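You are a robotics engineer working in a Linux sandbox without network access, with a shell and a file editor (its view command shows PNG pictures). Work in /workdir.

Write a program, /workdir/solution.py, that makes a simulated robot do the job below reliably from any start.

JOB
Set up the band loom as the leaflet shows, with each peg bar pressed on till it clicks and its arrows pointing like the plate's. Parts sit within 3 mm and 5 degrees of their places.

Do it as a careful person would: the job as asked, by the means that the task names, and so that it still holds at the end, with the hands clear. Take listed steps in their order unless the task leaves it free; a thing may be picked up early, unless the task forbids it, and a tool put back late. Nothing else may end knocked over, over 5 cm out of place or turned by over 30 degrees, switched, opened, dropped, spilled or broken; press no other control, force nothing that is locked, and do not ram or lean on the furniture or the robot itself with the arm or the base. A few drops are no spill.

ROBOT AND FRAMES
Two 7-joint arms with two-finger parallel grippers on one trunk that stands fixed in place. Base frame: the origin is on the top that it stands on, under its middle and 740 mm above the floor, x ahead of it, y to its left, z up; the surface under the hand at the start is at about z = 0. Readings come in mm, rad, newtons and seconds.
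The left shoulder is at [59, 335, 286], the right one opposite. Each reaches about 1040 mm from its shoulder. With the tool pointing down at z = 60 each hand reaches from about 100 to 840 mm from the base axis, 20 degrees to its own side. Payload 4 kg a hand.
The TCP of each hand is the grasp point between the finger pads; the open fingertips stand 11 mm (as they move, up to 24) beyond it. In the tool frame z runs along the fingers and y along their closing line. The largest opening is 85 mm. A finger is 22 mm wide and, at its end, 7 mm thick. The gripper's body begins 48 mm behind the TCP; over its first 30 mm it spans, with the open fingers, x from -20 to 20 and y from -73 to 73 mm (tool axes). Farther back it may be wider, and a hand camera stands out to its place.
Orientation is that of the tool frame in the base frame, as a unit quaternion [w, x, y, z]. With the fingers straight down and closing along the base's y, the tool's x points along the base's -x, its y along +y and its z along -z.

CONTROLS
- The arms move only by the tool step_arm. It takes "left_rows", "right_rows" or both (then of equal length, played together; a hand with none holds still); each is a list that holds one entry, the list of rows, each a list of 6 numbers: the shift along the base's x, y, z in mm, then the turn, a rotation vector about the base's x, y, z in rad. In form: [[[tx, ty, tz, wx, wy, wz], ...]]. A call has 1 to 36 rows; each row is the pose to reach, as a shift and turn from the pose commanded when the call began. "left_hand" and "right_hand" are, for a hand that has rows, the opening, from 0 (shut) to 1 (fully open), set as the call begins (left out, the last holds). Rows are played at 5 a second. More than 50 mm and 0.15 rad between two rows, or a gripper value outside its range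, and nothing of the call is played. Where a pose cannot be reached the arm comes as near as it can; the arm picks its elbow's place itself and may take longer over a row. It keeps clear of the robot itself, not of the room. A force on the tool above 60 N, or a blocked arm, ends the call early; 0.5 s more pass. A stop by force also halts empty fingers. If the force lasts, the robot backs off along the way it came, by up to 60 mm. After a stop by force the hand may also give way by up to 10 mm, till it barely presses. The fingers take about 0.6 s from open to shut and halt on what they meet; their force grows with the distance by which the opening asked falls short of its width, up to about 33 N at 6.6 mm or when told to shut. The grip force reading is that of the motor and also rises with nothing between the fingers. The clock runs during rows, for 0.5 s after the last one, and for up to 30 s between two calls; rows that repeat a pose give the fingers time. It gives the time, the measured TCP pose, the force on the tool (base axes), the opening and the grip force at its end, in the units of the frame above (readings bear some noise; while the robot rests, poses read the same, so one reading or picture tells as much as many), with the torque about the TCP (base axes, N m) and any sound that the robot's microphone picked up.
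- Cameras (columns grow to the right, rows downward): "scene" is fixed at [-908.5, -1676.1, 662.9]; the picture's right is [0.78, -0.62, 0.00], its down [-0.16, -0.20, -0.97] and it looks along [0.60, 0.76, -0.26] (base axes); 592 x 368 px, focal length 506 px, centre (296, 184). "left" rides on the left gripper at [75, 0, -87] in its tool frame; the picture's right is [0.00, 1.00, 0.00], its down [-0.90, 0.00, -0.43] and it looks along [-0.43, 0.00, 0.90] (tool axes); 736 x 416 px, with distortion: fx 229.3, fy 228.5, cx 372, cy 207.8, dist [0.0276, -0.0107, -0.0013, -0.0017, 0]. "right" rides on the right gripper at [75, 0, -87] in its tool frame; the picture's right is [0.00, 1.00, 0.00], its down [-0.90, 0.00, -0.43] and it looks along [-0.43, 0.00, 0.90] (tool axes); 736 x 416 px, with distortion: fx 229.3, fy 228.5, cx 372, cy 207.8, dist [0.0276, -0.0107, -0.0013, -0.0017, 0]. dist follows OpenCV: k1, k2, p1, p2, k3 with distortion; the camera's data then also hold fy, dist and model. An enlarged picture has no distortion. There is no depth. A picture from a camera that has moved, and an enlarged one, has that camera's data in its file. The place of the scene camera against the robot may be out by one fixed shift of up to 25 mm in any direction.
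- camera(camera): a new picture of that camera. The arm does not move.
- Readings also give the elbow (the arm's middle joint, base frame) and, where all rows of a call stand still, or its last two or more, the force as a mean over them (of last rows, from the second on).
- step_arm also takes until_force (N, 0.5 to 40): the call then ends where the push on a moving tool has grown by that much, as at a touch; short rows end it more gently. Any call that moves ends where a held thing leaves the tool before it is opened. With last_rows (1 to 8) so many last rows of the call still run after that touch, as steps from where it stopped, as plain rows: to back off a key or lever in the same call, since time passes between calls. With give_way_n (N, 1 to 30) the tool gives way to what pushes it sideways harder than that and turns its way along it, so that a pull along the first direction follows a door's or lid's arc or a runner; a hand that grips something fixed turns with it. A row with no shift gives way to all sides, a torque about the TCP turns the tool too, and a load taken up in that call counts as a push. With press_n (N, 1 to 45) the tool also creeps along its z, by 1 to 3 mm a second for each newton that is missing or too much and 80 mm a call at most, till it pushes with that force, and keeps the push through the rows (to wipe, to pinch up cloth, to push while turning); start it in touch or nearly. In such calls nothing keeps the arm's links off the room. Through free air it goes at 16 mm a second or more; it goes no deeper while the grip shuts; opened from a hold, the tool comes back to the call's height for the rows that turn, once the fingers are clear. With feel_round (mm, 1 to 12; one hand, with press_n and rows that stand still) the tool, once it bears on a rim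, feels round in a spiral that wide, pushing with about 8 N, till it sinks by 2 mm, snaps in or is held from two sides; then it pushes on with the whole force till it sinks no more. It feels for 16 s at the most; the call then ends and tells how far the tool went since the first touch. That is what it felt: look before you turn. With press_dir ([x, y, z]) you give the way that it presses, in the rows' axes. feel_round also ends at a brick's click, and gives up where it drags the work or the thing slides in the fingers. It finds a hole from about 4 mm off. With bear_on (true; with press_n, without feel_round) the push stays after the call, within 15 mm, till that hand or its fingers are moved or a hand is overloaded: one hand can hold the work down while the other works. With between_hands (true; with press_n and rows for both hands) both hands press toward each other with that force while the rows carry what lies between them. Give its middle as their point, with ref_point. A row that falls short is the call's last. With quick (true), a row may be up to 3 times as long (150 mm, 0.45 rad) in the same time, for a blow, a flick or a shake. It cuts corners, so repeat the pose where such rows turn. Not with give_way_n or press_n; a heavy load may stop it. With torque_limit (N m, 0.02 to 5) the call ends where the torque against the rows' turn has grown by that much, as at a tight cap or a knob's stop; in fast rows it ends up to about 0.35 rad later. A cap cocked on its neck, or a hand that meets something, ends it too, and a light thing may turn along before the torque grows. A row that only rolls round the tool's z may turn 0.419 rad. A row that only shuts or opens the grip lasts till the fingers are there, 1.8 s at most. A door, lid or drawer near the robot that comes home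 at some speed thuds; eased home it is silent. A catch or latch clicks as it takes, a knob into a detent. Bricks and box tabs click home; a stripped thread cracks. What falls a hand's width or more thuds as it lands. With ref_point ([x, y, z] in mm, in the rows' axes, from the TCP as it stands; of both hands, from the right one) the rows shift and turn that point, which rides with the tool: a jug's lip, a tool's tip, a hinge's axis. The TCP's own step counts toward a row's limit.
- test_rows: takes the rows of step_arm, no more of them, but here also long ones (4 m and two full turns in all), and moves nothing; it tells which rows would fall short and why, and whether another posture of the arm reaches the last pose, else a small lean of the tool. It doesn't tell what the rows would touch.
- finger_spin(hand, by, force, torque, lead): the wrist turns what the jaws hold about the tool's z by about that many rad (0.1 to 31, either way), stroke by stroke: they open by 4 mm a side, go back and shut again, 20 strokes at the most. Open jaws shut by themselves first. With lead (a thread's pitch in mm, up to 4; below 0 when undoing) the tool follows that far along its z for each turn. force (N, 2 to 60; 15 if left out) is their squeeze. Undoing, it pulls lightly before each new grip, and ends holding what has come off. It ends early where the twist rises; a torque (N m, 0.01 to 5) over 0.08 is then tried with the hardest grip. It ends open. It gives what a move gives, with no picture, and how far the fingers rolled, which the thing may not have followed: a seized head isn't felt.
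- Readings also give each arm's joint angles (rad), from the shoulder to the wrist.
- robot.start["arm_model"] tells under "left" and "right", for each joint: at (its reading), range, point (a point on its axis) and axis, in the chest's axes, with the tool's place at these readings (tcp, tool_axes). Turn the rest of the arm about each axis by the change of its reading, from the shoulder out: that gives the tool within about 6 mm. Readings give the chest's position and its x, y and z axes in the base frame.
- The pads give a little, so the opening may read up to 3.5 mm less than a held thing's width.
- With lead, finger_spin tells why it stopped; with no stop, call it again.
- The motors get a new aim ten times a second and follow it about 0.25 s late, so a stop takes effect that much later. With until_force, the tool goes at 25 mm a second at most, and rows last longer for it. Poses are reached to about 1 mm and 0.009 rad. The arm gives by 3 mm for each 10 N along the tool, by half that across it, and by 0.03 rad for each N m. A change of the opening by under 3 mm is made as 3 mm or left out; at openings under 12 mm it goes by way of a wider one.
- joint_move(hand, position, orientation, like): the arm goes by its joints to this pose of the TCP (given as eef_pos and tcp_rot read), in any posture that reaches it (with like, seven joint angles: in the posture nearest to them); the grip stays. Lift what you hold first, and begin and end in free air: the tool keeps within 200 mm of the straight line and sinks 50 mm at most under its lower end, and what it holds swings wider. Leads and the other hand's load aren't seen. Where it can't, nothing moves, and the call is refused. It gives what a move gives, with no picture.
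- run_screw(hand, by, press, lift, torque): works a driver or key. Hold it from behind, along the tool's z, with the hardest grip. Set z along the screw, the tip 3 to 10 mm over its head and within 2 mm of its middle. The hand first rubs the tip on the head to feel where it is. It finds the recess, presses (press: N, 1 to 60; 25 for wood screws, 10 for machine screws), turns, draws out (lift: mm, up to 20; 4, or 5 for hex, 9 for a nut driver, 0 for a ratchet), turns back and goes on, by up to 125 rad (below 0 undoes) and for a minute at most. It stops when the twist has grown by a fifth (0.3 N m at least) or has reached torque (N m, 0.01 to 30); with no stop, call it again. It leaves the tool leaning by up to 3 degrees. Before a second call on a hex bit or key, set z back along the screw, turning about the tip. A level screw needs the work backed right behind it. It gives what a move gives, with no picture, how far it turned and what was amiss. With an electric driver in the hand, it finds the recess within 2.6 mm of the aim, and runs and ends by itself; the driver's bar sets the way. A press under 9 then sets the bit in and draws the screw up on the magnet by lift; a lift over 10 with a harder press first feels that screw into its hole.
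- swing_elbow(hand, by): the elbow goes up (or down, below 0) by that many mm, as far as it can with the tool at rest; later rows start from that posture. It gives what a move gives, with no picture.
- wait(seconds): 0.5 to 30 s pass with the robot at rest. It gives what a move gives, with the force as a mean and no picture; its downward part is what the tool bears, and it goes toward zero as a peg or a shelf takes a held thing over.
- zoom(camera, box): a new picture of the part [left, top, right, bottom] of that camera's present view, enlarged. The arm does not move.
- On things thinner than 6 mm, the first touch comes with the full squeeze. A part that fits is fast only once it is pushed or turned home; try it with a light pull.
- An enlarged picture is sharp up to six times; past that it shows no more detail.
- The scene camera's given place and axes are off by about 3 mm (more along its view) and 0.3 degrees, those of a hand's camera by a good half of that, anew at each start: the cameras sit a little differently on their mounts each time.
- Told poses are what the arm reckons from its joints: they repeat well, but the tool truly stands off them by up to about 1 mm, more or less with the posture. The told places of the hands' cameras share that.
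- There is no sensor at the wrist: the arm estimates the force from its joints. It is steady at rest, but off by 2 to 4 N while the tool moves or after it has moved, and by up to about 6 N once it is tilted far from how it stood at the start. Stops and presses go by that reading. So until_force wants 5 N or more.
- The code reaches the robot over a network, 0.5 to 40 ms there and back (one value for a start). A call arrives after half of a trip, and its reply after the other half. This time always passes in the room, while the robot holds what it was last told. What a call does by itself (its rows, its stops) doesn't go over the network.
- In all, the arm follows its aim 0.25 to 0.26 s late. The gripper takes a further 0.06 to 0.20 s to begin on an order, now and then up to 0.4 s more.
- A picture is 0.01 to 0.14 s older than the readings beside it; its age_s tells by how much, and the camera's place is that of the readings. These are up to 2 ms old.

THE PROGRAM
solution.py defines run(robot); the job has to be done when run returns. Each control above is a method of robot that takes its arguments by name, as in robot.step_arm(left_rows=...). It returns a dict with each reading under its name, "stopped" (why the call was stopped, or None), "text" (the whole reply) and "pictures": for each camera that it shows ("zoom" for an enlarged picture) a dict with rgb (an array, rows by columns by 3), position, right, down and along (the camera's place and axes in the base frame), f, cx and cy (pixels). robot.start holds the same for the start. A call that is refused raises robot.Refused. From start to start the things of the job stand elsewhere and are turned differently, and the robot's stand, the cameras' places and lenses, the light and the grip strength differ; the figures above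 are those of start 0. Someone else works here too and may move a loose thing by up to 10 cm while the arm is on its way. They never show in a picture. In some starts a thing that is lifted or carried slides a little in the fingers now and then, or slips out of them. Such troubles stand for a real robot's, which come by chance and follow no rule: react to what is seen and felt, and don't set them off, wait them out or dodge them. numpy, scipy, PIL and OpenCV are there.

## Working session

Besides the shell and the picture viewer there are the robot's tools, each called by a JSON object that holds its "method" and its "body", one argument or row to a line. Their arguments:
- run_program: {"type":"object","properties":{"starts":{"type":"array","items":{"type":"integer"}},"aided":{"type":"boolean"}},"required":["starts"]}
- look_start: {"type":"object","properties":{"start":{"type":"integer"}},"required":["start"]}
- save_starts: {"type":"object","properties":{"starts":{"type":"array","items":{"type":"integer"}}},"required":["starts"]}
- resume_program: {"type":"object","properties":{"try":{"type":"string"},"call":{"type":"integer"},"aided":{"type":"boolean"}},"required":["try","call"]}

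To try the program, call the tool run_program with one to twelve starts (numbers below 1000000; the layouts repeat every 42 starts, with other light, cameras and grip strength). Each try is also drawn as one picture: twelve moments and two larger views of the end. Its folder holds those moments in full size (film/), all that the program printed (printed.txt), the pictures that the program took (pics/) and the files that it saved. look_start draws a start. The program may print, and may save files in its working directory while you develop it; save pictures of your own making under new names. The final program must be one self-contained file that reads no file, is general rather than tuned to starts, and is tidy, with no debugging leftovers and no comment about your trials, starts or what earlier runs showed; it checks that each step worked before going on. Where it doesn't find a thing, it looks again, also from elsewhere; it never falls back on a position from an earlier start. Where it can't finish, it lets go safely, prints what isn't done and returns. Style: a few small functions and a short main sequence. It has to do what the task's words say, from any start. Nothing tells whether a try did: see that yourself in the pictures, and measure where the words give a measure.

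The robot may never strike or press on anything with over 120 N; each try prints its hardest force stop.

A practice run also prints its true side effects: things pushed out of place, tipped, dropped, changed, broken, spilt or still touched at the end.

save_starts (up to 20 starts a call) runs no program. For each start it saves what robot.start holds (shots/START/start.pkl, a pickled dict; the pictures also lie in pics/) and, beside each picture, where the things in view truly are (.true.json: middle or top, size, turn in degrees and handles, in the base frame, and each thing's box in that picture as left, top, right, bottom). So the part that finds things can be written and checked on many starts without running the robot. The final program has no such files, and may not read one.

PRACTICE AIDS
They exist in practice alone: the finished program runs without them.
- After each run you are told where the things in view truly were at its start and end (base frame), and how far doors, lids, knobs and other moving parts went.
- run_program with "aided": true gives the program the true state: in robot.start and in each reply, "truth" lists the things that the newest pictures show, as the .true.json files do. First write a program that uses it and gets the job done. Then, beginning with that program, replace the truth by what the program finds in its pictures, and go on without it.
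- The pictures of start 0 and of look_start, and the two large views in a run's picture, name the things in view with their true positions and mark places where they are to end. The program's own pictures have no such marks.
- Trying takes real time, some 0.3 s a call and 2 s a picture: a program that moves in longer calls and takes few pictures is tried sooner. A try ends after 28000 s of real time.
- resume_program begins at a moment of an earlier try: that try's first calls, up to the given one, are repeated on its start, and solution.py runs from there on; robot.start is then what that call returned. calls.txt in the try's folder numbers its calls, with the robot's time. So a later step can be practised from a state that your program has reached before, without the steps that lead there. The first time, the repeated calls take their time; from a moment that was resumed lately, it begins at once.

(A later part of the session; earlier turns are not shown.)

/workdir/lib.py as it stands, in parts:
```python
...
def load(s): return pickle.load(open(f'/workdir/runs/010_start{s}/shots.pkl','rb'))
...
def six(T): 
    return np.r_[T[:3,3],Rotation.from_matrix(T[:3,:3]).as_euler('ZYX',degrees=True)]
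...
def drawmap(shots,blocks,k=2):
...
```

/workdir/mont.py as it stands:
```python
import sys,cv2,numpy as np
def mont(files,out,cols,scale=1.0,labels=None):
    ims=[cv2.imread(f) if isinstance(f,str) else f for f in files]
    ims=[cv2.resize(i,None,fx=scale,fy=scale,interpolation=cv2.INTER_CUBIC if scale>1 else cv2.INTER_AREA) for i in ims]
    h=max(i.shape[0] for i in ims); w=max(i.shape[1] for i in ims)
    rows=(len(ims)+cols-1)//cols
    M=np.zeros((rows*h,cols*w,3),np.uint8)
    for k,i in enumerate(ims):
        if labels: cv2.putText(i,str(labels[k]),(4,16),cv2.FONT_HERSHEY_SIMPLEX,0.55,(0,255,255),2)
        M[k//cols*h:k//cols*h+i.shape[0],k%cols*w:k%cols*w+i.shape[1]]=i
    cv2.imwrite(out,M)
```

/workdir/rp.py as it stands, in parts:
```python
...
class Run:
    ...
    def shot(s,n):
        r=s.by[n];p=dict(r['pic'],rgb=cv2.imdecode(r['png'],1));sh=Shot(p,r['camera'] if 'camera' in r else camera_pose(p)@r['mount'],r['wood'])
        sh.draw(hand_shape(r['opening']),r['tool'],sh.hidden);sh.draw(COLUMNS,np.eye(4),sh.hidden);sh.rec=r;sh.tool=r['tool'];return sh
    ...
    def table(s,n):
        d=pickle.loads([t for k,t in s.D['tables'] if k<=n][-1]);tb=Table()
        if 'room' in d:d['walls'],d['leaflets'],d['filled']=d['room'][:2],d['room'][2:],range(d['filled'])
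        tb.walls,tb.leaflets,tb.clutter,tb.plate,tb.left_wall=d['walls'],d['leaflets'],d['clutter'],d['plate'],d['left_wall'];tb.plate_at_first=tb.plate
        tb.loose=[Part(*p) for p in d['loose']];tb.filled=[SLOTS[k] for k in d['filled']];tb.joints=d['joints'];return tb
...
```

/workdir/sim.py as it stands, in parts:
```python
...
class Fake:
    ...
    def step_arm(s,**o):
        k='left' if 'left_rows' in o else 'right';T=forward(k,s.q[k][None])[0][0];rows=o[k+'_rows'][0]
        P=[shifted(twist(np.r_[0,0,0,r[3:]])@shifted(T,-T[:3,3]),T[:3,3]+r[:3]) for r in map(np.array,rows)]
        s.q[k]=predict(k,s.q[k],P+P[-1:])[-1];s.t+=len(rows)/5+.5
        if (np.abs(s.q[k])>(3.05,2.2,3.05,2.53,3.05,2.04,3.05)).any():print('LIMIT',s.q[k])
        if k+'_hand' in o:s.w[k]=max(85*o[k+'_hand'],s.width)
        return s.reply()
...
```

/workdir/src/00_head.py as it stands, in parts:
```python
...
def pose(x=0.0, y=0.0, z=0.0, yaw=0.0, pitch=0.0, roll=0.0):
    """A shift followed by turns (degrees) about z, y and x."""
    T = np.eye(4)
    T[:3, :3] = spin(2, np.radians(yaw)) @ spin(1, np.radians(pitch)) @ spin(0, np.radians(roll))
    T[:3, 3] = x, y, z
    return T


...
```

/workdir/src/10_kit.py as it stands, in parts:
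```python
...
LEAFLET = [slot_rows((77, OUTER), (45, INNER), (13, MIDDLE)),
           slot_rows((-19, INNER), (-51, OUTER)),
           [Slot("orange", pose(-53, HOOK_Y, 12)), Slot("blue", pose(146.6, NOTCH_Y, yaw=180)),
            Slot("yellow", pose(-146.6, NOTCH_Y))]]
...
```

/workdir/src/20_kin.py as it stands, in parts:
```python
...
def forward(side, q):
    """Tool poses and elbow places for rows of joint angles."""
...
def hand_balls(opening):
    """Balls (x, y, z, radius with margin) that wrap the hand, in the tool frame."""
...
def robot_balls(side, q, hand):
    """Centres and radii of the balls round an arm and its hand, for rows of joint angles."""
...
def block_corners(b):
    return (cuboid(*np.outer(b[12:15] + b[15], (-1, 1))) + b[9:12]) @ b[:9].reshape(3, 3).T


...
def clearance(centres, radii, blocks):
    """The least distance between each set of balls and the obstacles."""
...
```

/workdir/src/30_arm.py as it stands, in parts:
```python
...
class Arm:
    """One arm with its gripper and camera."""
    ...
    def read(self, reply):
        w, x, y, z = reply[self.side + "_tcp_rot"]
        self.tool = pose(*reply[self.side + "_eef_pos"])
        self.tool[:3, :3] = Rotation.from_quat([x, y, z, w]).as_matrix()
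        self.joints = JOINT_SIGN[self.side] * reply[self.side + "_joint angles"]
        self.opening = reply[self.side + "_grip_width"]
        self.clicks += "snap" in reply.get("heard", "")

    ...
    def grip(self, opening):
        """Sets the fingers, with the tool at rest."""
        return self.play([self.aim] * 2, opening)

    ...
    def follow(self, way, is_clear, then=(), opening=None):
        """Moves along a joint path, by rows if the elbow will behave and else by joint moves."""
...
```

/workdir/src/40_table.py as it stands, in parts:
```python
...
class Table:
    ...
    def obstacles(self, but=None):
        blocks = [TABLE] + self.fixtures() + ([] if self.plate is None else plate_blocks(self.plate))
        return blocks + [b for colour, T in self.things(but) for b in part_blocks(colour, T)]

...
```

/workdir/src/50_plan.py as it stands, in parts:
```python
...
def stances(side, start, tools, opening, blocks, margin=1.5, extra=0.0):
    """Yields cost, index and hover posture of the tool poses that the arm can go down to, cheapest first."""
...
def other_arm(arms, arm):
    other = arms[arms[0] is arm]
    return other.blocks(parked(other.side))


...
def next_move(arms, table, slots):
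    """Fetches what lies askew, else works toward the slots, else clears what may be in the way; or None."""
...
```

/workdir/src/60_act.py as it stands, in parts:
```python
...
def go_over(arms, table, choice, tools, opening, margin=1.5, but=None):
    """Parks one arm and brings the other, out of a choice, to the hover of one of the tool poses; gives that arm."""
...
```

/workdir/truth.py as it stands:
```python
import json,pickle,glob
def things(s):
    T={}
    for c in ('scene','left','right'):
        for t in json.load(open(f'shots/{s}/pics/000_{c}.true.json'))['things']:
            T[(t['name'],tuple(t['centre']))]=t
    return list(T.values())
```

```bash
cd /workdir; cat > t.py <<'E'
from rp import *
R=Run('026_start44');tb=R.table(456)
S=[R.shot(r['n']) for r in R.D['shots'] if 'dist' in r['pic'] and r['n']<=R.D['tables'][0][0]]
a=drawmap(S,tb.walls+tb.leaflets+tb.clutter)
R=Run('026_start81');tb=R.table(9999)
S=[R.shot(r['n']) for r in R.D['shots'] if 'dist' in r['pic'] and r['n']<=R.D['tables'][0][0]]
b=drawmap(S,tb.walls+tb.leaflets+tb.clutter)
mont([a,b],'v/a.png',2,1,[44,81])
for d in sorted(glob.glob('runs/0[12]*/data.pkl')):
    if d[5:8]<'018':continue
    D=pickle.load(open(d,'rb'))
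    if not D['tables']:continue
    t=pickle.loads(D['tables'][0][1]);print('%s:%d/%d/%d'%(d[14:].split('/')[0],t['plate'][1,3],t['left_wall'],block_corners(t['walls'][1])[0,0]),end=' ')
E
python3 t.py
```

```text
11:-46/500/745 17:277/850/695 6:18/600/745 7:224/795/745 12:289/845/695 17:277/850/695 2:98/645/650 36:12/545/695 37:-1/545/695 39:350/580/745 10:-26/495/745 13:176/700/750 14:149/695/745 16:50/595/750 10:-26/495/745 14:149/695/750 16:50/595/745 39:349/895/745 18:54/595/745 19:126/695/745 22:-45/495/745 18:54/595/750 19:126/695/745 22:-44/495/745 23:135/650/695 24:-40/495/750 25:17/595/745 26:31/595/750 27:119/700/745 28:41/595/750 29:247/795/750 30:138/695/745 31:51/600/750 32:-60/495/745 33:207/795/750 34:-98/450/695 35:131/695/745 38:-69/495/745 40:63/645/750 41:46/595/695 34:-99/450/695 40:63/645/750 42:-33/545/750 43:130/695/745 45:-120/445/695 46:63/600/745 47:1/550/745 50:101/650/695 51:50/600/750 57:49/595/750 62:-54/495/745 63:-90/495/745 44:100/650/645 48:18/595/745 49:225/795/745 52:-26/495/745 53:-47/495/750 54:288/850/700 55:172/695/750 56:149/695/745 59:276/845/695 63:-91/495/745 79:0/550/695 81:347/895/745 
```

View /workdir/v/a.png

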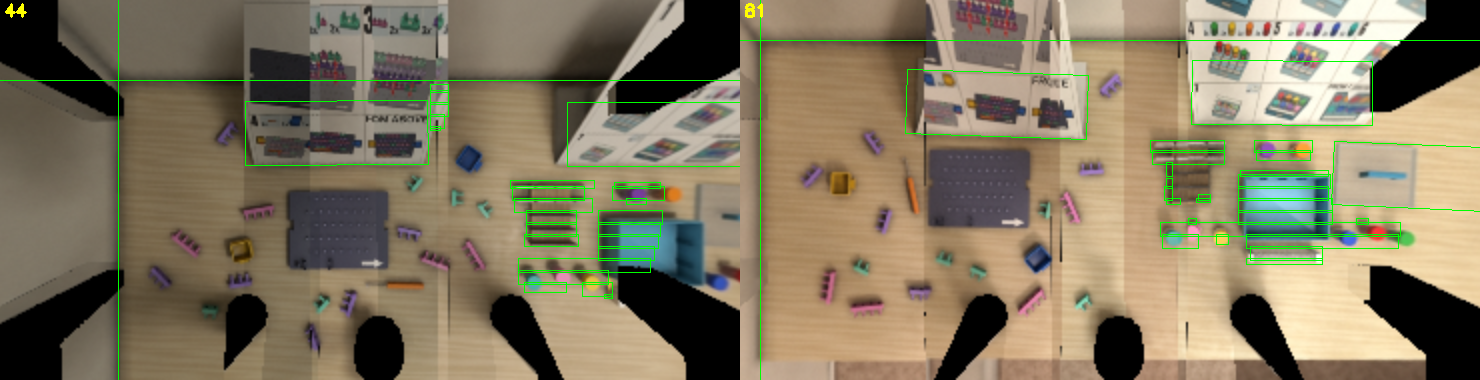

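```bash
cd /workdir; cat > t.py <<'E'
from rp import *
from sim import Fake
R=Run('026_start44');tb=R.table(456);F=Fake()
for k,q in zip(('left','right'),tb.joints):F.q[k]=q
arms=[Arm(F,'left'),Arm(F,'right')]
print('start',tb.joints[0])
import lib
G=Arm.follow.__globals__
op=G['predict']
def pr(side,q,poses):
    r=op(side,q,poses);print('pred\n',r[::2].round(2),r[-1].round(2));return r
G['predict']=pr
slots=[s for s in LEAFLET[1] if s not in tb.filled]
m=next_move(arms,tb,slots);print(m.arm.side,six(m.part.pose@m.grip.tool),m.cost)
tool=m.part.pose@m.grip.tool
print([(round(c,1),p.round(2)) for c,k,p in stances('left',arms[0].joints,tool[None],m.grip.opening,tb.obstacles(m.part)+other_arm(arms,arms[0]))])
G2=Fake.step_arm.__globals__
go_over(arms,tb,[m.arm],[tool],m.grip.opening,m.grip.margin,m.part)
for q in ([1.2,.6,-.5,2.3,-.3,.6,-.8],[1.2,.7,-.5,2.4,-.3,.4,-.8]):
    q=np.array([q]);print(forward('left',q)[1],clearance(*robot_balls('left',q,hand_balls(85)[-1:]),tb.walls))
E
python3 t.py; python3 - <<'E'
import pickle,re
L=open('/workdir/runs/026_start44/calls.txt').read().split('\n')
print([l[:200] for l in L if re.match(r'\s*45[6-9]\b',l)])
E
```

```text
start [-1.08  0.93  0.67  2.07  0.15  0.94 -2.41]
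left [304.37 378.46  24.33 104.49  30.   180.  ] 6.902301844269911
[(np.float64(1.7), array([ 0.81,  0.51,  0.  ,  2.35, -0.71,  0.71, -0.37]))]
pred
 [[ 0.   -0.15  0.    1.15  0.    1.8   1.57]
 [ 0.05 -0.08  0.03  1.27 -0.07  1.69  1.37]
 [ 0.09 -0.03  0.06  1.37 -0.13  1.6   1.21]
 [ 0.13  0.03  0.1   1.48 -0.2   1.5   1.05]
 [ 0.16  0.08  0.14  1.57 -0.26  1.42  0.9 ]
 [ 0.19  0.13  0.18  1.66 -0.33  1.34  0.77]
 [ 0.22  0.19  0.22  1.75 -0.39  1.27  0.64]
 [ 0.26  0.24  0.26  1.84 -0.46  1.2   0.52]
 [ 0.29  0.29  0.3   1.93 -0.54  1.14  0.4 ]
 [ 0.32  0.35  0.35  2.02 -0.61  1.08  0.29]
 [ 0.34  0.4   0.39  2.1  -0.69  1.03  0.19]
 [ 0.37  0.44  0.43  2.17 -0.75  0.99  0.1 ]
 [ 0.39  0.49  0.46  2.24 -0.82  0.95  0.01]
 [ 0.42  0.55  0.5   2.32 -0.88  0.92 -0.07]
 [ 0.43  0.57  0.52  2.35 -0.91  0.91 -0.11]
 [ 0.46  0.66  0.45  2.38 -1.04  0.83  0.02]
 [ 0.47  0.73  0.41  2.39 -1.13  0.79  0.11]] [ 0.48  0.74  0.39  2.4  -1.16  0.78  0.13]
LIMIT [ 1.56  2.03  0.09  1.58 -3.75  5.14 -5.8 ]
['456 711.6 s step_arm', '457 716.0 s step_arm', '458 716.0 s zoom', '459 717.9 s step_arm']Traceback (most recent call last):
  File "/workdir/t.py", line 18, in <module>
    go_over(arms,tb,[m.arm],[tool],m.grip.opening,m.grip.margin,m.part)
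    ~~~~~~~^^^^^^^^^^^^^^^^^^^^^^^^^^^^^^^^^^^^^^^^^^^^^^^^^^^^^^^^^^^^
  File "/workdir/src/60_act.py", line 79, in go_over
    travel(arms, table, arm, posture, None if arm.load else opening, approach(tools[k]))
    ~~~~~~^^^^^^^^^^^^^^^^^^^^^^^^^^^^^^^^^^^^^^^^^^^^^^^^^^^^^^^^^^^^^^^^^^^^^^^^^^^^^^
  File "/workdir/src/60_act.py", line 62, in travel
    return check(arm.follow(way, is_safe, then, opening))
                 ~~~~~~~~~~^^^^^^^^^^^^^^^^^^^^^^^^^^^^^
  File "/workdir/src/30_arm.py", line 82, in follow
    return self.play(rows, opening)
           ~~~~~~~~~^^^^^^^^^^^^^^^
  File "/workdir/src/30_arm.py", line 48, in play
    stopped = self.call(self.robot.step_arm, **options)
  File "/workdir/src/30_arm.py", line 29, in call
    reply = control(**arguments)
  File "/workdir/sim.py", line 42, in step_arm
    if k+'_hand' in o:s.w[k]=max(85*o[k+'_hand'],s.width)
                                                 ^^^^^^^
AttributeError: 'Fake' object has no attribute 'width'
```

```bash
cd /workdir && wc -l src/*.py && cat src/00_head.py src/10_kit.py src/15_vision.py
```

```text
   87 src/00_head.py
  113 src/10_kit.py
  317 src/15_vision.py
  145 src/20_kin.py
   98 src/25_room.py
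  146 src/30_arm.py
   99 src/40_table.py
  322 src/50_plan.py
  383 src/60_act.py
   55 src/70_main.py
 1765 total
"""Sets up the band loom as its leaflet shows: 15 peg bars, then the hook and the two cups.

Lengths are in mm. Poses are 4x4 matrices in the base frame.
"""
import copy
import heapq
import itertools
from collections import Counter
from contextlib import suppress
from dataclasses import dataclass, replace
from functools import cached_property, lru_cache

import cv2
import numpy as np
from scipy.ndimage import binary_fill_holes
from scipy.spatial.transform import Rotation

cv2.setNumThreads(1)


# ---------------------------------------------------------------- poses

def spin(axis, angles):
    """Rotation matrices about a coordinate axis (0, 1, 2), for angles in rad."""
    c, s = np.cos(angles), np.sin(angles)
    i, j = (axis + 1) % 3, (axis + 2) % 3
    R = np.zeros(np.shape(angles) + (3, 3))
    R[..., axis, axis] = 1
    R[..., i, i], R[..., i, j], R[..., j, i], R[..., j, j] = c, -s, s, c
    return R


def pose(x=0.0, y=0.0, z=0.0, yaw=0.0, pitch=0.0, roll=0.0):
    """A shift followed by turns (degrees) about z, y and x."""
    T = np.eye(4)
    T[:3, :3] = spin(2, np.radians(yaw)) @ spin(1, np.radians(pitch)) @ spin(0, np.radians(roll))
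    T[:3, 3] = x, y, z
    return T


def twist(v):
    """The pose of a shift v[:3] and a rotation vector v[3:]."""
    T = np.eye(4)
    T[:3, :3] = cv2.Rodrigues(np.array(v[3:], float))[0]
    T[:3, 3] = v[:3]
    return T


def shifted(T, by):
    T = T.copy()
    T[..., :3, 3] += by
    return T


def heading(T, axis=0):
    return np.degrees(np.arctan2(T[1, axis], T[0, axis]))


def levelled(T):
    """The same place and heading, flat on the table."""
    return pose(*T[:2, 3], yaw=heading(T))


def apply(T, points):
    return points @ np.swapaxes(T[..., :3, :3], -1, -2) + T[..., None, :3, 3]


def change(A, B):
    """Shift and rotation vector, in base axes, that lead from A to B."""
    turn = Rotation.from_matrix(B[:3, :3] @ A[:3, :3].T).as_rotvec()
    return np.r_[B[:3, 3] - A[:3, 3], turn]


def gap(A, B):
    """Distance (mm) and angle (degrees) between two poses."""
    d = change(A, B)
    return np.linalg.norm(d[:3]), np.degrees(np.linalg.norm(d[3:]))


inv, norm = np.linalg.inv, np.linalg.norm
UP = np.array([0.0, 0.0, 1.0])
DOWN = pose(roll=180)       # fingers down, camera on the +x side


class Setback(Exception):
    """A step did not work; the job goes on with a fresh look."""


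# ---------------------------------------------------------------- the kit
# Shapes are lists of convex solids. Each thing's z points up from its underside; its x points
# along the arrows (plate, bars), toward the shaft (hook) or toward the dovetail (cups).

def prism(outline, *levels):
    return np.array([(x, y, z) for x, y in outline for z in levels], float)


def mirrored(outline):
    return list(outline) + [(x, -y) for x, y in outline]


def arc(x, y, radius, start=0, end=330):
    angles = np.radians(np.arange(start, end + 1, 30))
    return list(zip(x + radius * np.cos(angles), y + radius * np.sin(angles)))


def cuboid(x, y, z):
    return np.array(list(itertools.product(x, y, z)), float)


def peg_places(pegs):
    return 20 * np.arange(pegs) - 10 * (pegs - 1)


def bar_shape(pegs):
    end = 10 * pegs - 0.5
    solids = [prism(mirrored([(-end, 8), (end - 4, 8), (end, 4)]), 0, 9)]
    for x in peg_places(pegs):
        for rings in (((9, 5), (11.3, 4.2), (14, 2.9)), ((14, 2.9), (24.3, 2.9)), ((24.5, 4.2), (25.7, 4.1))):
            solids.append(np.vstack([prism(arc(x, 0, r, 30), z) for z, r in rings]))
    return solids


def cup_shape():
    return [prism(mirrored(arc(16.3, 21.3, 5.6, 0, 90) + arc(-16.3, 21.3, 5.6, 90, 180)), 0, 25.2),
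            prism(mirrored([(21, 7.8), (32, 13.2)]), 0, 13)]


def handle_shape():
    return [np.vstack([prism(mirrored([(-43, 5.9), (43, 5.9)]), 2, 11), prism(mirrored([(-43, 4), (43, 4)]), 0, 13),
                       prism(mirrored([(-44.8, 4), (44.8, 4)]), 2, 11)])]


def plate_shape():
    far = arc(118, 89, 6, 0, 90) + arc(-118, 89, 6, 90, 180) + [(x, NOTCH_Y + 14.1) for x in (-124, 124)]
    near = arc(118, -89, 6, 270, 360) + arc(-118, -89, 6, 180, 270) + [(x, NOTCH_Y - 14.1) for x in (-124, 124)]
    lip = np.array([(114, 14.1), (124, 9.3), (124, 16), (114, 16)])
    lips = [lip * (sx, sy) + (0, NOTCH_Y) for sx in (1, -1) for sy in (1, -1)]
    middle = [(x, y) for x in (-114, 114) for y in (-10, 35)]
    return [prism(outline, 0, PLATE_TOP) for outline in [middle, far, near] + lips]


def pad_shape():
    """The open finger pads in the tool frame, as the hand's camera sees them."""
    return [cuboid((-10.55, 8.4), (s * 42.6, s * 49.6), (-19, 11.3)) for s in (1, -1)]


def hand_shape(opening):
    """What the hand hides from its camera, in the tool frame."""
    tip, half = fingertip(opening), opening / 2
    finger = [cuboid((-11, 11), (half + 0.5, half + 14), (tip - 45, tip + 1)),
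              np.vstack([cuboid((-16, 16), (half + 1, half + 28), (tip - 42,)), cuboid((-22, 22), (10, 75), (-70,))])]
    return finger + [solid * (1, -1, 1) for solid in finger] + [cuboid((-35, 35), (-45, 45), (-62, -75))]


PLATE_TOP, NOTCH_Y, HOOK_Y = 8.0, 13.0, -81.0
ARROW = [prism(mirrored(outline), PLATE_TOP) + (0, HOOK_Y, 0) for outline in ([(58, 4), (91, 4)], [(90, 10), (112, 0)])]
PEGS, CUPS = {"green": 2, "purple": 3, "pink": 4}, ("blue", "yellow")
SHAPES = {colour: bar_shape(pegs) for colour, pegs in PEGS.items()}
SHAPES.update(blue=cup_shape(), yellow=cup_shape(), orange=handle_shape(), plate=plate_shape())
LYING = [pose(z=8, roll=roll) @ pose(z=-13) for roll in (90, -90)]
TOPPLED = [T @ pose(z=-12.6) for T in (pose(z=26.9, roll=90), pose(z=26.9, roll=-90), pose(z=21.9, pitch=-90),
                                       pose(z=12.6, roll=180))]
RESTS = {colour: [pose()] + (LYING if colour in PEGS else TOPPLED if colour in CUPS else []) for colour in SHAPES}
CORNERS = {colour: np.vstack(shape) for colour, shape in SHAPES.items()}
MIDDLES = {colour: (corners.min(0) + corners.max(0)) / 2 for colour, corners in CORNERS.items()}


@lru_cache
def bulk(colour):
    """Points all over a part."""
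    shares = np.linspace(0, 0.5, 9)[:, None, None, None]
    points = np.vstack([(solid + shares * (solid[:, None] - solid)).reshape(-1, 3) for solid in SHAPES[colour]])
    return points[np.unique(points // 2, axis=0, return_index=True)[1]]


def slot_rows(*rows):
    """The colour and place on the plate of each bar in these (y, colours) rows."""
    slots = []
    for y, colours in rows:
        lengths = np.array([20 * PEGS[colour] for colour in colours])
        middles = lengths.cumsum() - lengths / 2 - lengths.sum() / 2
        slots += [Slot(colour, pose(x, y, PLATE_TOP)) for colour, x in zip(colours, middles)]
    return slots


@dataclass(eq=False)
class Slot:
    colour: str
    place: np.ndarray       # in the plate's frame


OUTER, INNER, MIDDLE = ("green", "pink", "green"), ("purple",) * 3, ("pink", "green", "pink")
LEAFLET = [slot_rows((77, OUTER), (45, INNER), (13, MIDDLE)),
           slot_rows((-19, INNER), (-51, OUTER)),
           [Slot("orange", pose(-53, HOOK_Y, 12)), Slot("blue", pose(146.6, NOTCH_Y, yaw=180)),
            Slot("yellow", pose(-146.6, NOTCH_Y))]]
LANES = (61, 29, -3, -35)      # midway between the rows
SLOTS = [slot for step in LEAFLET for slot in step]
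STOCK = Counter(slot.colour for slot in SLOTS)
KIT_HALF_WIDTH = 400        # farther than this to the right of the plate, things belong to another kit

# ---------------------------------------------------------------- pictures

# Tints are (log red/green, log blue/green), counted from the tint of the table's wood.
TINTS = {"wood": (0, 0), "paper": (-0.07, 0.17), "plate": (-0.11, 0.41), "green": (-0.6, 0.07),
         "purple": (0.11, 0.7), "pink": (0.42, 0.55), "blue": (-0.6, 0.78), "yellow": (0.15, -0.95),
         "orange": (0.42, -0.6), "teal": (-0.95, 0.33)}
NAMES, TINT_TABLE = list(TINTS), np.array(list(TINTS.values()), np.float32)
WOOD, PAPER, PLATE = 0, 1, 2
LOOK_ALIKE = {"purple": "pink", "pink": "purple", "blue": "teal"}     # in shade or gloss
STRETCH = np.float32([1.7, 1])
GLOSSY_BELOW = {"plate": 7.9, "blue": 12.9, "yellow": 12.9}   # lower down, their walls mirror the table
ON_TABLE = (30, 30, 0.01, 1e-4, 1e-4, 0.5)      # how far a fit may shift (mm) and turn (rad) a thing
NEARLY_LEVEL = (10, 10, 1.5, 0.006, 0.006, 0.1)
ANY_WAY = (10, 10, 3, 0.2, 0.2, 0.2)
IN_HAND = (4, 0.2, 0.02, 1e-4, 1e-4, 1e-4)


def sample(image, uv):
    uv = uv.astype(np.float32)
    return cv2.remap(image, uv[..., 0], uv[..., 1], cv2.INTER_LINEAR)


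def raw_tint(rgb):
    logs = np.log(rgb + 4.0, dtype=np.float32)
    return logs[..., ::2] - logs[..., 1:2]


def wood_tint(rgb):
    """The tint of the table in a camera that looks down at it."""
    pixels = rgb[:200:3, 150:-150:3].reshape(-1, 3)
    tints = raw_tint(pixels[(pixels[:, 1] > 50) & (pixels[:, 0] < 250)])
    tints = tints[(np.abs(tints - (0.155, -0.32)) < (0.1, 0.12)).all(1)]
    wood = np.percentile(tints, 35, axis=0)
    for _ in range(3):
        wood = np.median(tints[norm(tints - wood, axis=1) < 0.06], 0)
    return wood.astype(np.float32)


def camera_pose(picture):
    T = pose(*picture["position"])
    T[:3, :3] = Rotation.from_matrix(np.c_[picture["right"], picture["down"], picture["along"]]).as_matrix()
    return T


class Shot:
    """A picture without distortion, and the camera that took it."""

    def __init__(self, picture, camera, wood):
        self.camera, self.wood = camera, wood
        self.f, self.centre = picture["f"], np.array([picture["cx"], picture["cy"]]) - 0.5
        rgb = np.ascontiguousarray(picture["rgb"])
        if "dist" in picture:
            K = np.array([[self.f, 0, self.centre[0]], [0, picture["fy"], self.centre[1]], [0, 0, 1]])
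            square = np.array([[self.f, 0, self.centre[0]], [0, self.f, self.centre[1]], [0, 0, 1]])
            rgb = cv2.undistort(rgb, K, np.array(picture["dist"], float), None, square)
        self.rgb = rgb.astype(np.float32)
        self.hidden = np.pad(rgb[1:-1, 1:-1].max(2) == 0, 1, constant_values=True).astype(np.uint8)

    def without(self, things):
        """The same picture, with these (colour, pose) things hidden."""
        shot = copy.copy(self)
        shot.hidden = self.hidden.copy()
        for colour, T in things:
            shot.draw(SHAPES[colour], T, shot.hidden)
        return shot

    def project(self, points):
        local = (points - self.camera[:3, 3]) @ self.camera[:3, :3]
        return local[..., :2] / np.maximum(local[..., 2:], 10) * self.f + self.centre

    def locate(self, uv, z):
        """The points at height z that these pixels show."""
        rays = np.concatenate([(uv - self.centre) / self.f, np.ones_like(uv[..., :1])], -1) @ self.camera[:3, :3].T
        return self.camera[:3, 3] + rays * (z - self.camera[2, 3]) / np.minimum(rays[..., 2:], -0.05)

    def grain(self, point):
        """The width of a pixel at a point."""
        return norm(point - self.camera[:3, 3]) / self.f

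    def draw(self, shape, T, mask=None):
        mask = np.zeros_like(self.hidden) if mask is None else mask
        for solid in shape:
            corners = apply(T, solid)
            ahead = (corners - self.camera[:3, 3]) @ self.camera[:3, 2] - 10
            front, behind = corners[ahead > 0], corners[ahead <= 0]
            share = ahead[ahead > 0, None] / (ahead[ahead > 0, None] - ahead[ahead <= 0])
            cuts = (front[:, None] + share[..., None] * (behind - front[:, None])).reshape(-1, 3)
            if len(front):
                uv = np.round(16 * self.project(np.vstack([front, cuts]))).astype(np.int32)
                cv2.fillConvexPoly(mask, cv2.convexHull(uv), 1, shift=4)
        return mask

    def distances(self, rgb):
        """How far pixels are from each tint; gloss may have paled them part of the way to white."""
        u, v = np.moveaxis((raw_tint(rgb) - self.wood - TINT_TABLE[PAPER]) * STRETCH, -1, 0).copy()
        found = []
        for k, (a, b) in enumerate((TINT_TABLE - TINT_TABLE[PAPER]) * STRETCH):
            depth = np.clip((a * u + b * v) / (a * a + b * b), 0.65, 1.1) if NAMES[k] in STOCK else 1
            found.append(cv2.magnitude(u - depth * a, v - depth * b))
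        return np.stack(found)

    @cached_property
    def labels(self):
        return self.distances(self.rgb).argmin(0)

    def shows_bare(self, shape, T, share):
        """Whether more than a share of a thing's place shows the table or the plate instead."""
        there = self.draw(shape, T) > 0
        bare = np.isin(self.labels[there], (WOOD, PLATE)) & (self.hidden[there] == 0)
        return len(bare) > 100 and bare.mean() > share

    def likeness(self, rgb, colour):
        """How far the pixels of some lines have a colour, from 0 to 1."""
        if colour == "dark":
            grey = rgb.mean(2)
            low, high = grey.min(1, keepdims=True), grey.max(1, keepdims=True)
            return (high - grey) / np.maximum(high - low, high / 2 + 1)
        d, own = self.distances(rgb), np.isin(NAMES, (colour, LOOK_ALIKE.get(colour, colour)))
        return np.clip(0.5 + 4 * (d[~own].min(0) - d[own].min(0)), 0, 1)

    def outline(self, shape, T, spacing):
        """Points along the visible outline of a shape, with their outward normals in the picture."""
        points, normals, hulls = [], [], []
        for solid in shape:
            corners = apply(T, solid)
            uv = self.project(corners)
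            a = cv2.convexHull(uv.astype(np.float32), returnPoints=False)[:, 0]
            b = np.roll(a, -1)
            lengths = norm(uv[b] - uv[a], axis=1) + 1e-6
            outward = (uv[b] - uv[a])[:, ::-1] * (1, -1) / lengths[:, None]
            ends = lengths.cumsum()
            along = np.arange(spacing / 2, ends[-1], max(spacing, ends[-1] / 300))
            k = np.searchsorted(ends, along)
            points.append(corners[b[k]] + ((ends[k] - along) / lengths[k])[:, None] * (corners[a[k]] - corners[b[k]]))
            normals.append(outward[k])
            hulls.append((outward.T, (outward * uv[a]).sum(1)))
        points, normals = np.vstack(points), np.vstack(normals)
        outside = self.project(points) + np.array([0.1, 3])[:, None, None] * normals
        seen = sample(1 - self.hidden, outside).all(0)
        for outward, limit in hulls:
            seen &= (outside @ outward > limit).any(2).all(0)
        return points[seen], normals[seen]

    def edges(self, uv, normals, colour, reach):
        """How far along each normal the colour really ends, and how clear that edge is."""
        t = np.arange(-reach - 4, reach + 5)
        rgb = sample(self.rgb, uv[:, None] + t[:, None] * normals[:, None])
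        like = self.likeness(rgb, colour)
        drop = (like[:, 1:-7] + like[:, 2:-6] - like[:, 6:-2] - like[:, 7:-1]) / 2
        sharp = (like[:, 3:-5] - like[:, 5:-3]) / 2
        best = (drop + sharp - 0.3 * np.abs(t[4:-4]) / reach).argmax(1)
        rows = np.arange(len(uv))
        window = rgb[rows[:, None], best[:, None] + np.arange(9)]
        inner, outer = window[:, :2].mean(1), window[:, 7:].mean(1)
        foreign = outer - inner
        if colour != "dark":        # leave out what shading alone could make of the inner colour
            foreign -= inner * ((foreign * inner).sum(1) / ((inner ** 2).sum(1) + 1e-6))[:, None]
        contrast = norm(foreign, axis=1) + 1e-6
        share = 1 - np.einsum("nkc,nc->nk", window[:, 2:7] - inner[:, None], foreign) / contrast[:, None] ** 2
        offset = t[4:-4][best] - 2.5 + np.clip(share, -0.1, 1.1).sum(1)
        return offset, (drop[rows, best] > 0.45) * np.minimum(contrast / 20, 1)

    def fit(self, shape, colour, T, freedom=ON_TABLE, reaches=(8, 5, 3, 3), axes=np.eye(3)):
        """Moves a shape till its outline lies on the edges of a colour; also tells the share that does."""
        start, spread, agreed = T, np.r_[freedom, 0.5], 0.0
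        middle = shape[0].mean(0)
        for reach in reaches:
            points, normals = self.outline(shape, T, 3.0)
            heights = (points - T[:3, 3]) @ T[:3, 2] if T[2, 2] > 0.9 else points[:, 2]
            sure = heights > GLOSSY_BELOW.get(colour, -np.inf)
            points, normals = points[sure], normals[sure]
            if len(points) < 12:
                return T, 0.0
            uv, pivot = self.project(points), apply(T, middle[None])[0]
            offset, weight = self.edges(uv, normals, colour, reach)
            depth = (points - self.camera[:3, 3]) @ self.camera[:3, 2]
            slope = np.c_[normals * self.f, -((uv - self.centre) * normals).sum(1)] / depth[:, None]
            slope = slope @ self.camera[:3, :3].T
            J = np.c_[slope @ axes, np.cross(points - pivot, slope) @ axes, np.ones(len(uv))] * spread
            gone = change(start @ pose(*middle), T @ pose(*middle)).reshape(2, 3) @ axes
            prior, step = np.r_[gone.ravel(), 0] / spread, np.zeros(7)
            for scale in (reach, reach / 2, reach / 5):
                w = weight / (1 + ((offset - J @ step) / scale) ** 2) ** 2
                step = np.linalg.solve(J.T @ (w[:, None] * J) + np.eye(7), J.T @ (w * offset) - prior)
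            agreed = np.mean((weight > 0) & (np.abs(offset - J @ step) < 1))
            shift, turn = (step * spread)[:6].reshape(2, 3) @ axes.T
            T = pose(*pivot + shift) @ twist(np.r_[0, 0, 0, turn]) @ pose(*-pivot) @ T
        return T, agreed


# ---------------------------------------------------------------- finding things

@dataclass(eq=False)
class Part:
    colour: str
    pose: np.ndarray
    score: float = 1.0      # how well it matched its picture
    grain: float = 9.0      # mm per pixel there
    askew: bool = False     # it lies on or against something else

    @property
    def centre(self):
        return apply(self.pose, MIDDLES[self.colour][None])[0]


def blobs(shot, colour, also=None):
    """Masks and contours of the patches of a colour that are about as large as its thing."""
    own, length = shot.labels == NAMES.index(colour), np.ptp(CORNERS[colour][:, 0])
    patch = ((own | (shot.labels == NAMES.index(also or colour))) & (shot.hidden == 0)).astype(np.uint8)
    for contour in cv2.findContours(patch, cv2.RETR_EXTERNAL, cv2.CHAIN_APPROX_NONE)[0]:
        rim = shot.locate(contour[:, 0].astype(float), 10)[:, :2].astype(np.float32)
        if len(rim) > 20 and 0.5 * length < 2 * cv2.minEnclosingCircle(rim)[1] < 1.4 * length + 50:
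            blob = cv2.drawContours(np.zeros_like(patch), [contour], 0, 1, -1)
            ring = cv2.dilate(blob, np.ones((11, 11))) > cv2.dilate(blob, np.ones((7, 7)))
            if own[blob > 0].mean() > 0.3 and np.mean(shot.labels[ring] == WOOD) > 0.3:
                yield blob, contour[:, 0].astype(float)


def overlap(shot, colour, T, blob):
    drawn = cv2.subtract(shot.draw(SHAPES[colour], T), shot.hidden)
    return cv2.countNonZero(drawn & blob) / max(cv2.countNonZero(drawn | blob), 1)


def guesses(shot, colour, contour):
    """Resting poses whose outlines have about the extent of a contour, in every direction."""
    angles = np.radians(np.arange(0, 360, 15))
    rays = np.array([np.cos(angles), np.sin(angles)])
    middle = (contour.min(0) + contour.max(0)) / 2
    turns = np.array([pose(*shot.locate(middle, 10)[:2], yaw=yaw) for yaw in range(0, 360, 10)])
    found = []
    for rest in RESTS[colour]:
        misfit = (contour @ rays).max(0) - (shot.project(apply(turns @ rest, CORNERS[colour])) @ rays).max(1)
        shift = misfit @ rays.T / 12
        cost = (misfit - shift @ rays).std(1)
        for k in np.flatnonzero((cost < np.roll(cost, 1)) & (cost <= np.roll(cost, -1))):
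            found.append((cost[k], shifted(turns[k] @ rest, shot.locate(middle + shift[k], 10) - shot.locate(middle, 10))))
    found.sort(key=lambda guess: guess[0])
    return [T for cost, T in found[:6 if colour in PEGS else 12] if cost < 2 * found[0][0] + 0.5]


def shaft_contrast(shot, T):
    """How much a thin line ahead of the hook's handle stands out from its sides."""
    uv = shot.project(apply(T, np.array([[(x, y, 6.5) for x in range(50, 90)] for y in (-6, 0, 6)], float)))
    tint, seen = raw_tint(sample(shot.rgb, uv))[..., 1], sample(1 - shot.hidden, uv).all(0)
    return np.median((tint[1] - np.maximum(tint[0], tint[2]))[seen]) if seen.sum() > 5 else 0.03


def agrees_with_rim(shot, T):
    """Whether a cup's top looks as its pose has it: an open top has a bright rim with a dark wall inside."""
    lines = np.array([[(-inward, y, 25.2) for inward in np.arange(0.25, 7, 0.5)] for y in range(-14, 15, 2)])
    sides = [levelled(T) @ pose(yaw=90 * k) @ pose(21.9 + 5 * (k % 2)) for k in range(4)]
    light = np.array([np.log(sample(shot.rgb, shot.project(apply(side, lines))).sum(2) + 12).mean(0) for side in sides])
    is_open = (np.maximum.accumulate(light, 1) - light).max() > 0.55
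    return abs(T[2, 2]) < 0.9 or is_open == (T[2, 2] > 0)


def leans(shot, colour, T):
    """Whether an outline is better explained by a thing that is not level."""
    free, agreed = shot.fit(SHAPES[colour], colour, T, ANY_WAY, (6, 4, 3, 3))
    return agreed < 0.6 or norm(change(T, free)[3:5]) > 0.125


def identify(shot, colour, blob, contour):
    """The resting pose that explains a blob best."""
    grain = shot.grain(shot.locate(contour[0], 10))
    reach = int(2 + 4 / grain)
    fits = [shot.fit(SHAPES[colour], colour, T, reaches=(reach, reach // 2 + 1, 3))
            for T in guesses(shot, colour, contour)]
    if colour in CUPS:
        fits = [fit for fit in fits if agrees_with_rim(shot, fit[0])] or fits
    best, agreed = max(fits, key=lambda fit: overlap(shot, colour, fit[0], blob) + 0.1 * fit[1] * (colour in CUPS))
    if colour == "orange":
        best = max((best, best @ pose(yaw=180)), key=lambda T: shaft_contrast(shot, T))
    elif colour in PEGS:
        best = max((best, best @ pose(yaw=180)), key=lambda T: overlap(shot, colour, T, blob))
    elif agreed < 0.7 and leans(shot, colour, best):
        agreed = 0.0
    return Part(colour, best, overlap(shot, colour, best, blob) * min(0.6 + agreed, 1), grain)


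def find_parts(shot):
    """The parts that lie on the table, wholly in view."""
    border = cv2.dilate(shot.hidden, np.ones((5, 5)))
    found = [identify(shot, colour, blob, contour) for colour in STOCK for also in {None, LOOK_ALIKE.get(colour)}
             for blob, contour in blobs(shot, colour, also) if not (blob & border).any()]
    found.sort(key=lambda part: -part.score)
    return [part for k, part in enumerate(found)
            if part.score > 0.72 and all(norm(part.centre - better.centre) > 14 for better in found[:k])]


def triangulate(shots, masks):
    """The point nearest to the rays through the middles of the masks."""
    across, origins = [], []
    for shot, mask in zip(shots, masks):
        ray = shot.locate(np.argwhere(mask).mean(0)[::-1], 0) - shot.camera[:3, 3]
        across.append(np.eye(3) - np.outer(ray, ray) / (ray @ ray))
        origins.append(across[-1] @ shot.camera[:3, 3])
    return np.linalg.solve(sum(across), sum(origins))


def identify_askew(shots, masks, colour):
    """The pose, of any kind, that best explains the masks in several pictures."""
    middle, random = pose(*MIDDLES[colour]), np.random.default_rng(0)

    def rated(T):
        return np.mean([overlap(shot, colour, T @ inv(middle), mask) for shot, mask in zip(shots, masks)]), T

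    centre = triangulate(shots, masks)
    trials = [rated(pose(*centre, yaw=yaw, roll=roll)) for yaw in range(0, 180, 20) for roll in range(0, 360, 45)]
    for keep, size in ((10, 1), (6, 0.6), (3, 0.35), (2, 0.2), (1, 0.1)):
        trials = sorted(trials, key=lambda trial: -trial[0])[:keep]
        for k, _ in itertools.product(range(keep), range(60)):
            step = size * random.normal(0, (8, 4, 4, 0.5, 0.25, 0.2)) * (random.random(6) < 0.5)
            trials[k] = max(trials[k], rated(trials[k][1] @ twist(step)), key=lambda trial: trial[0])
    score, T = trials[0]
    return Part(colour, T @ inv(middle), score, askew=True)
```

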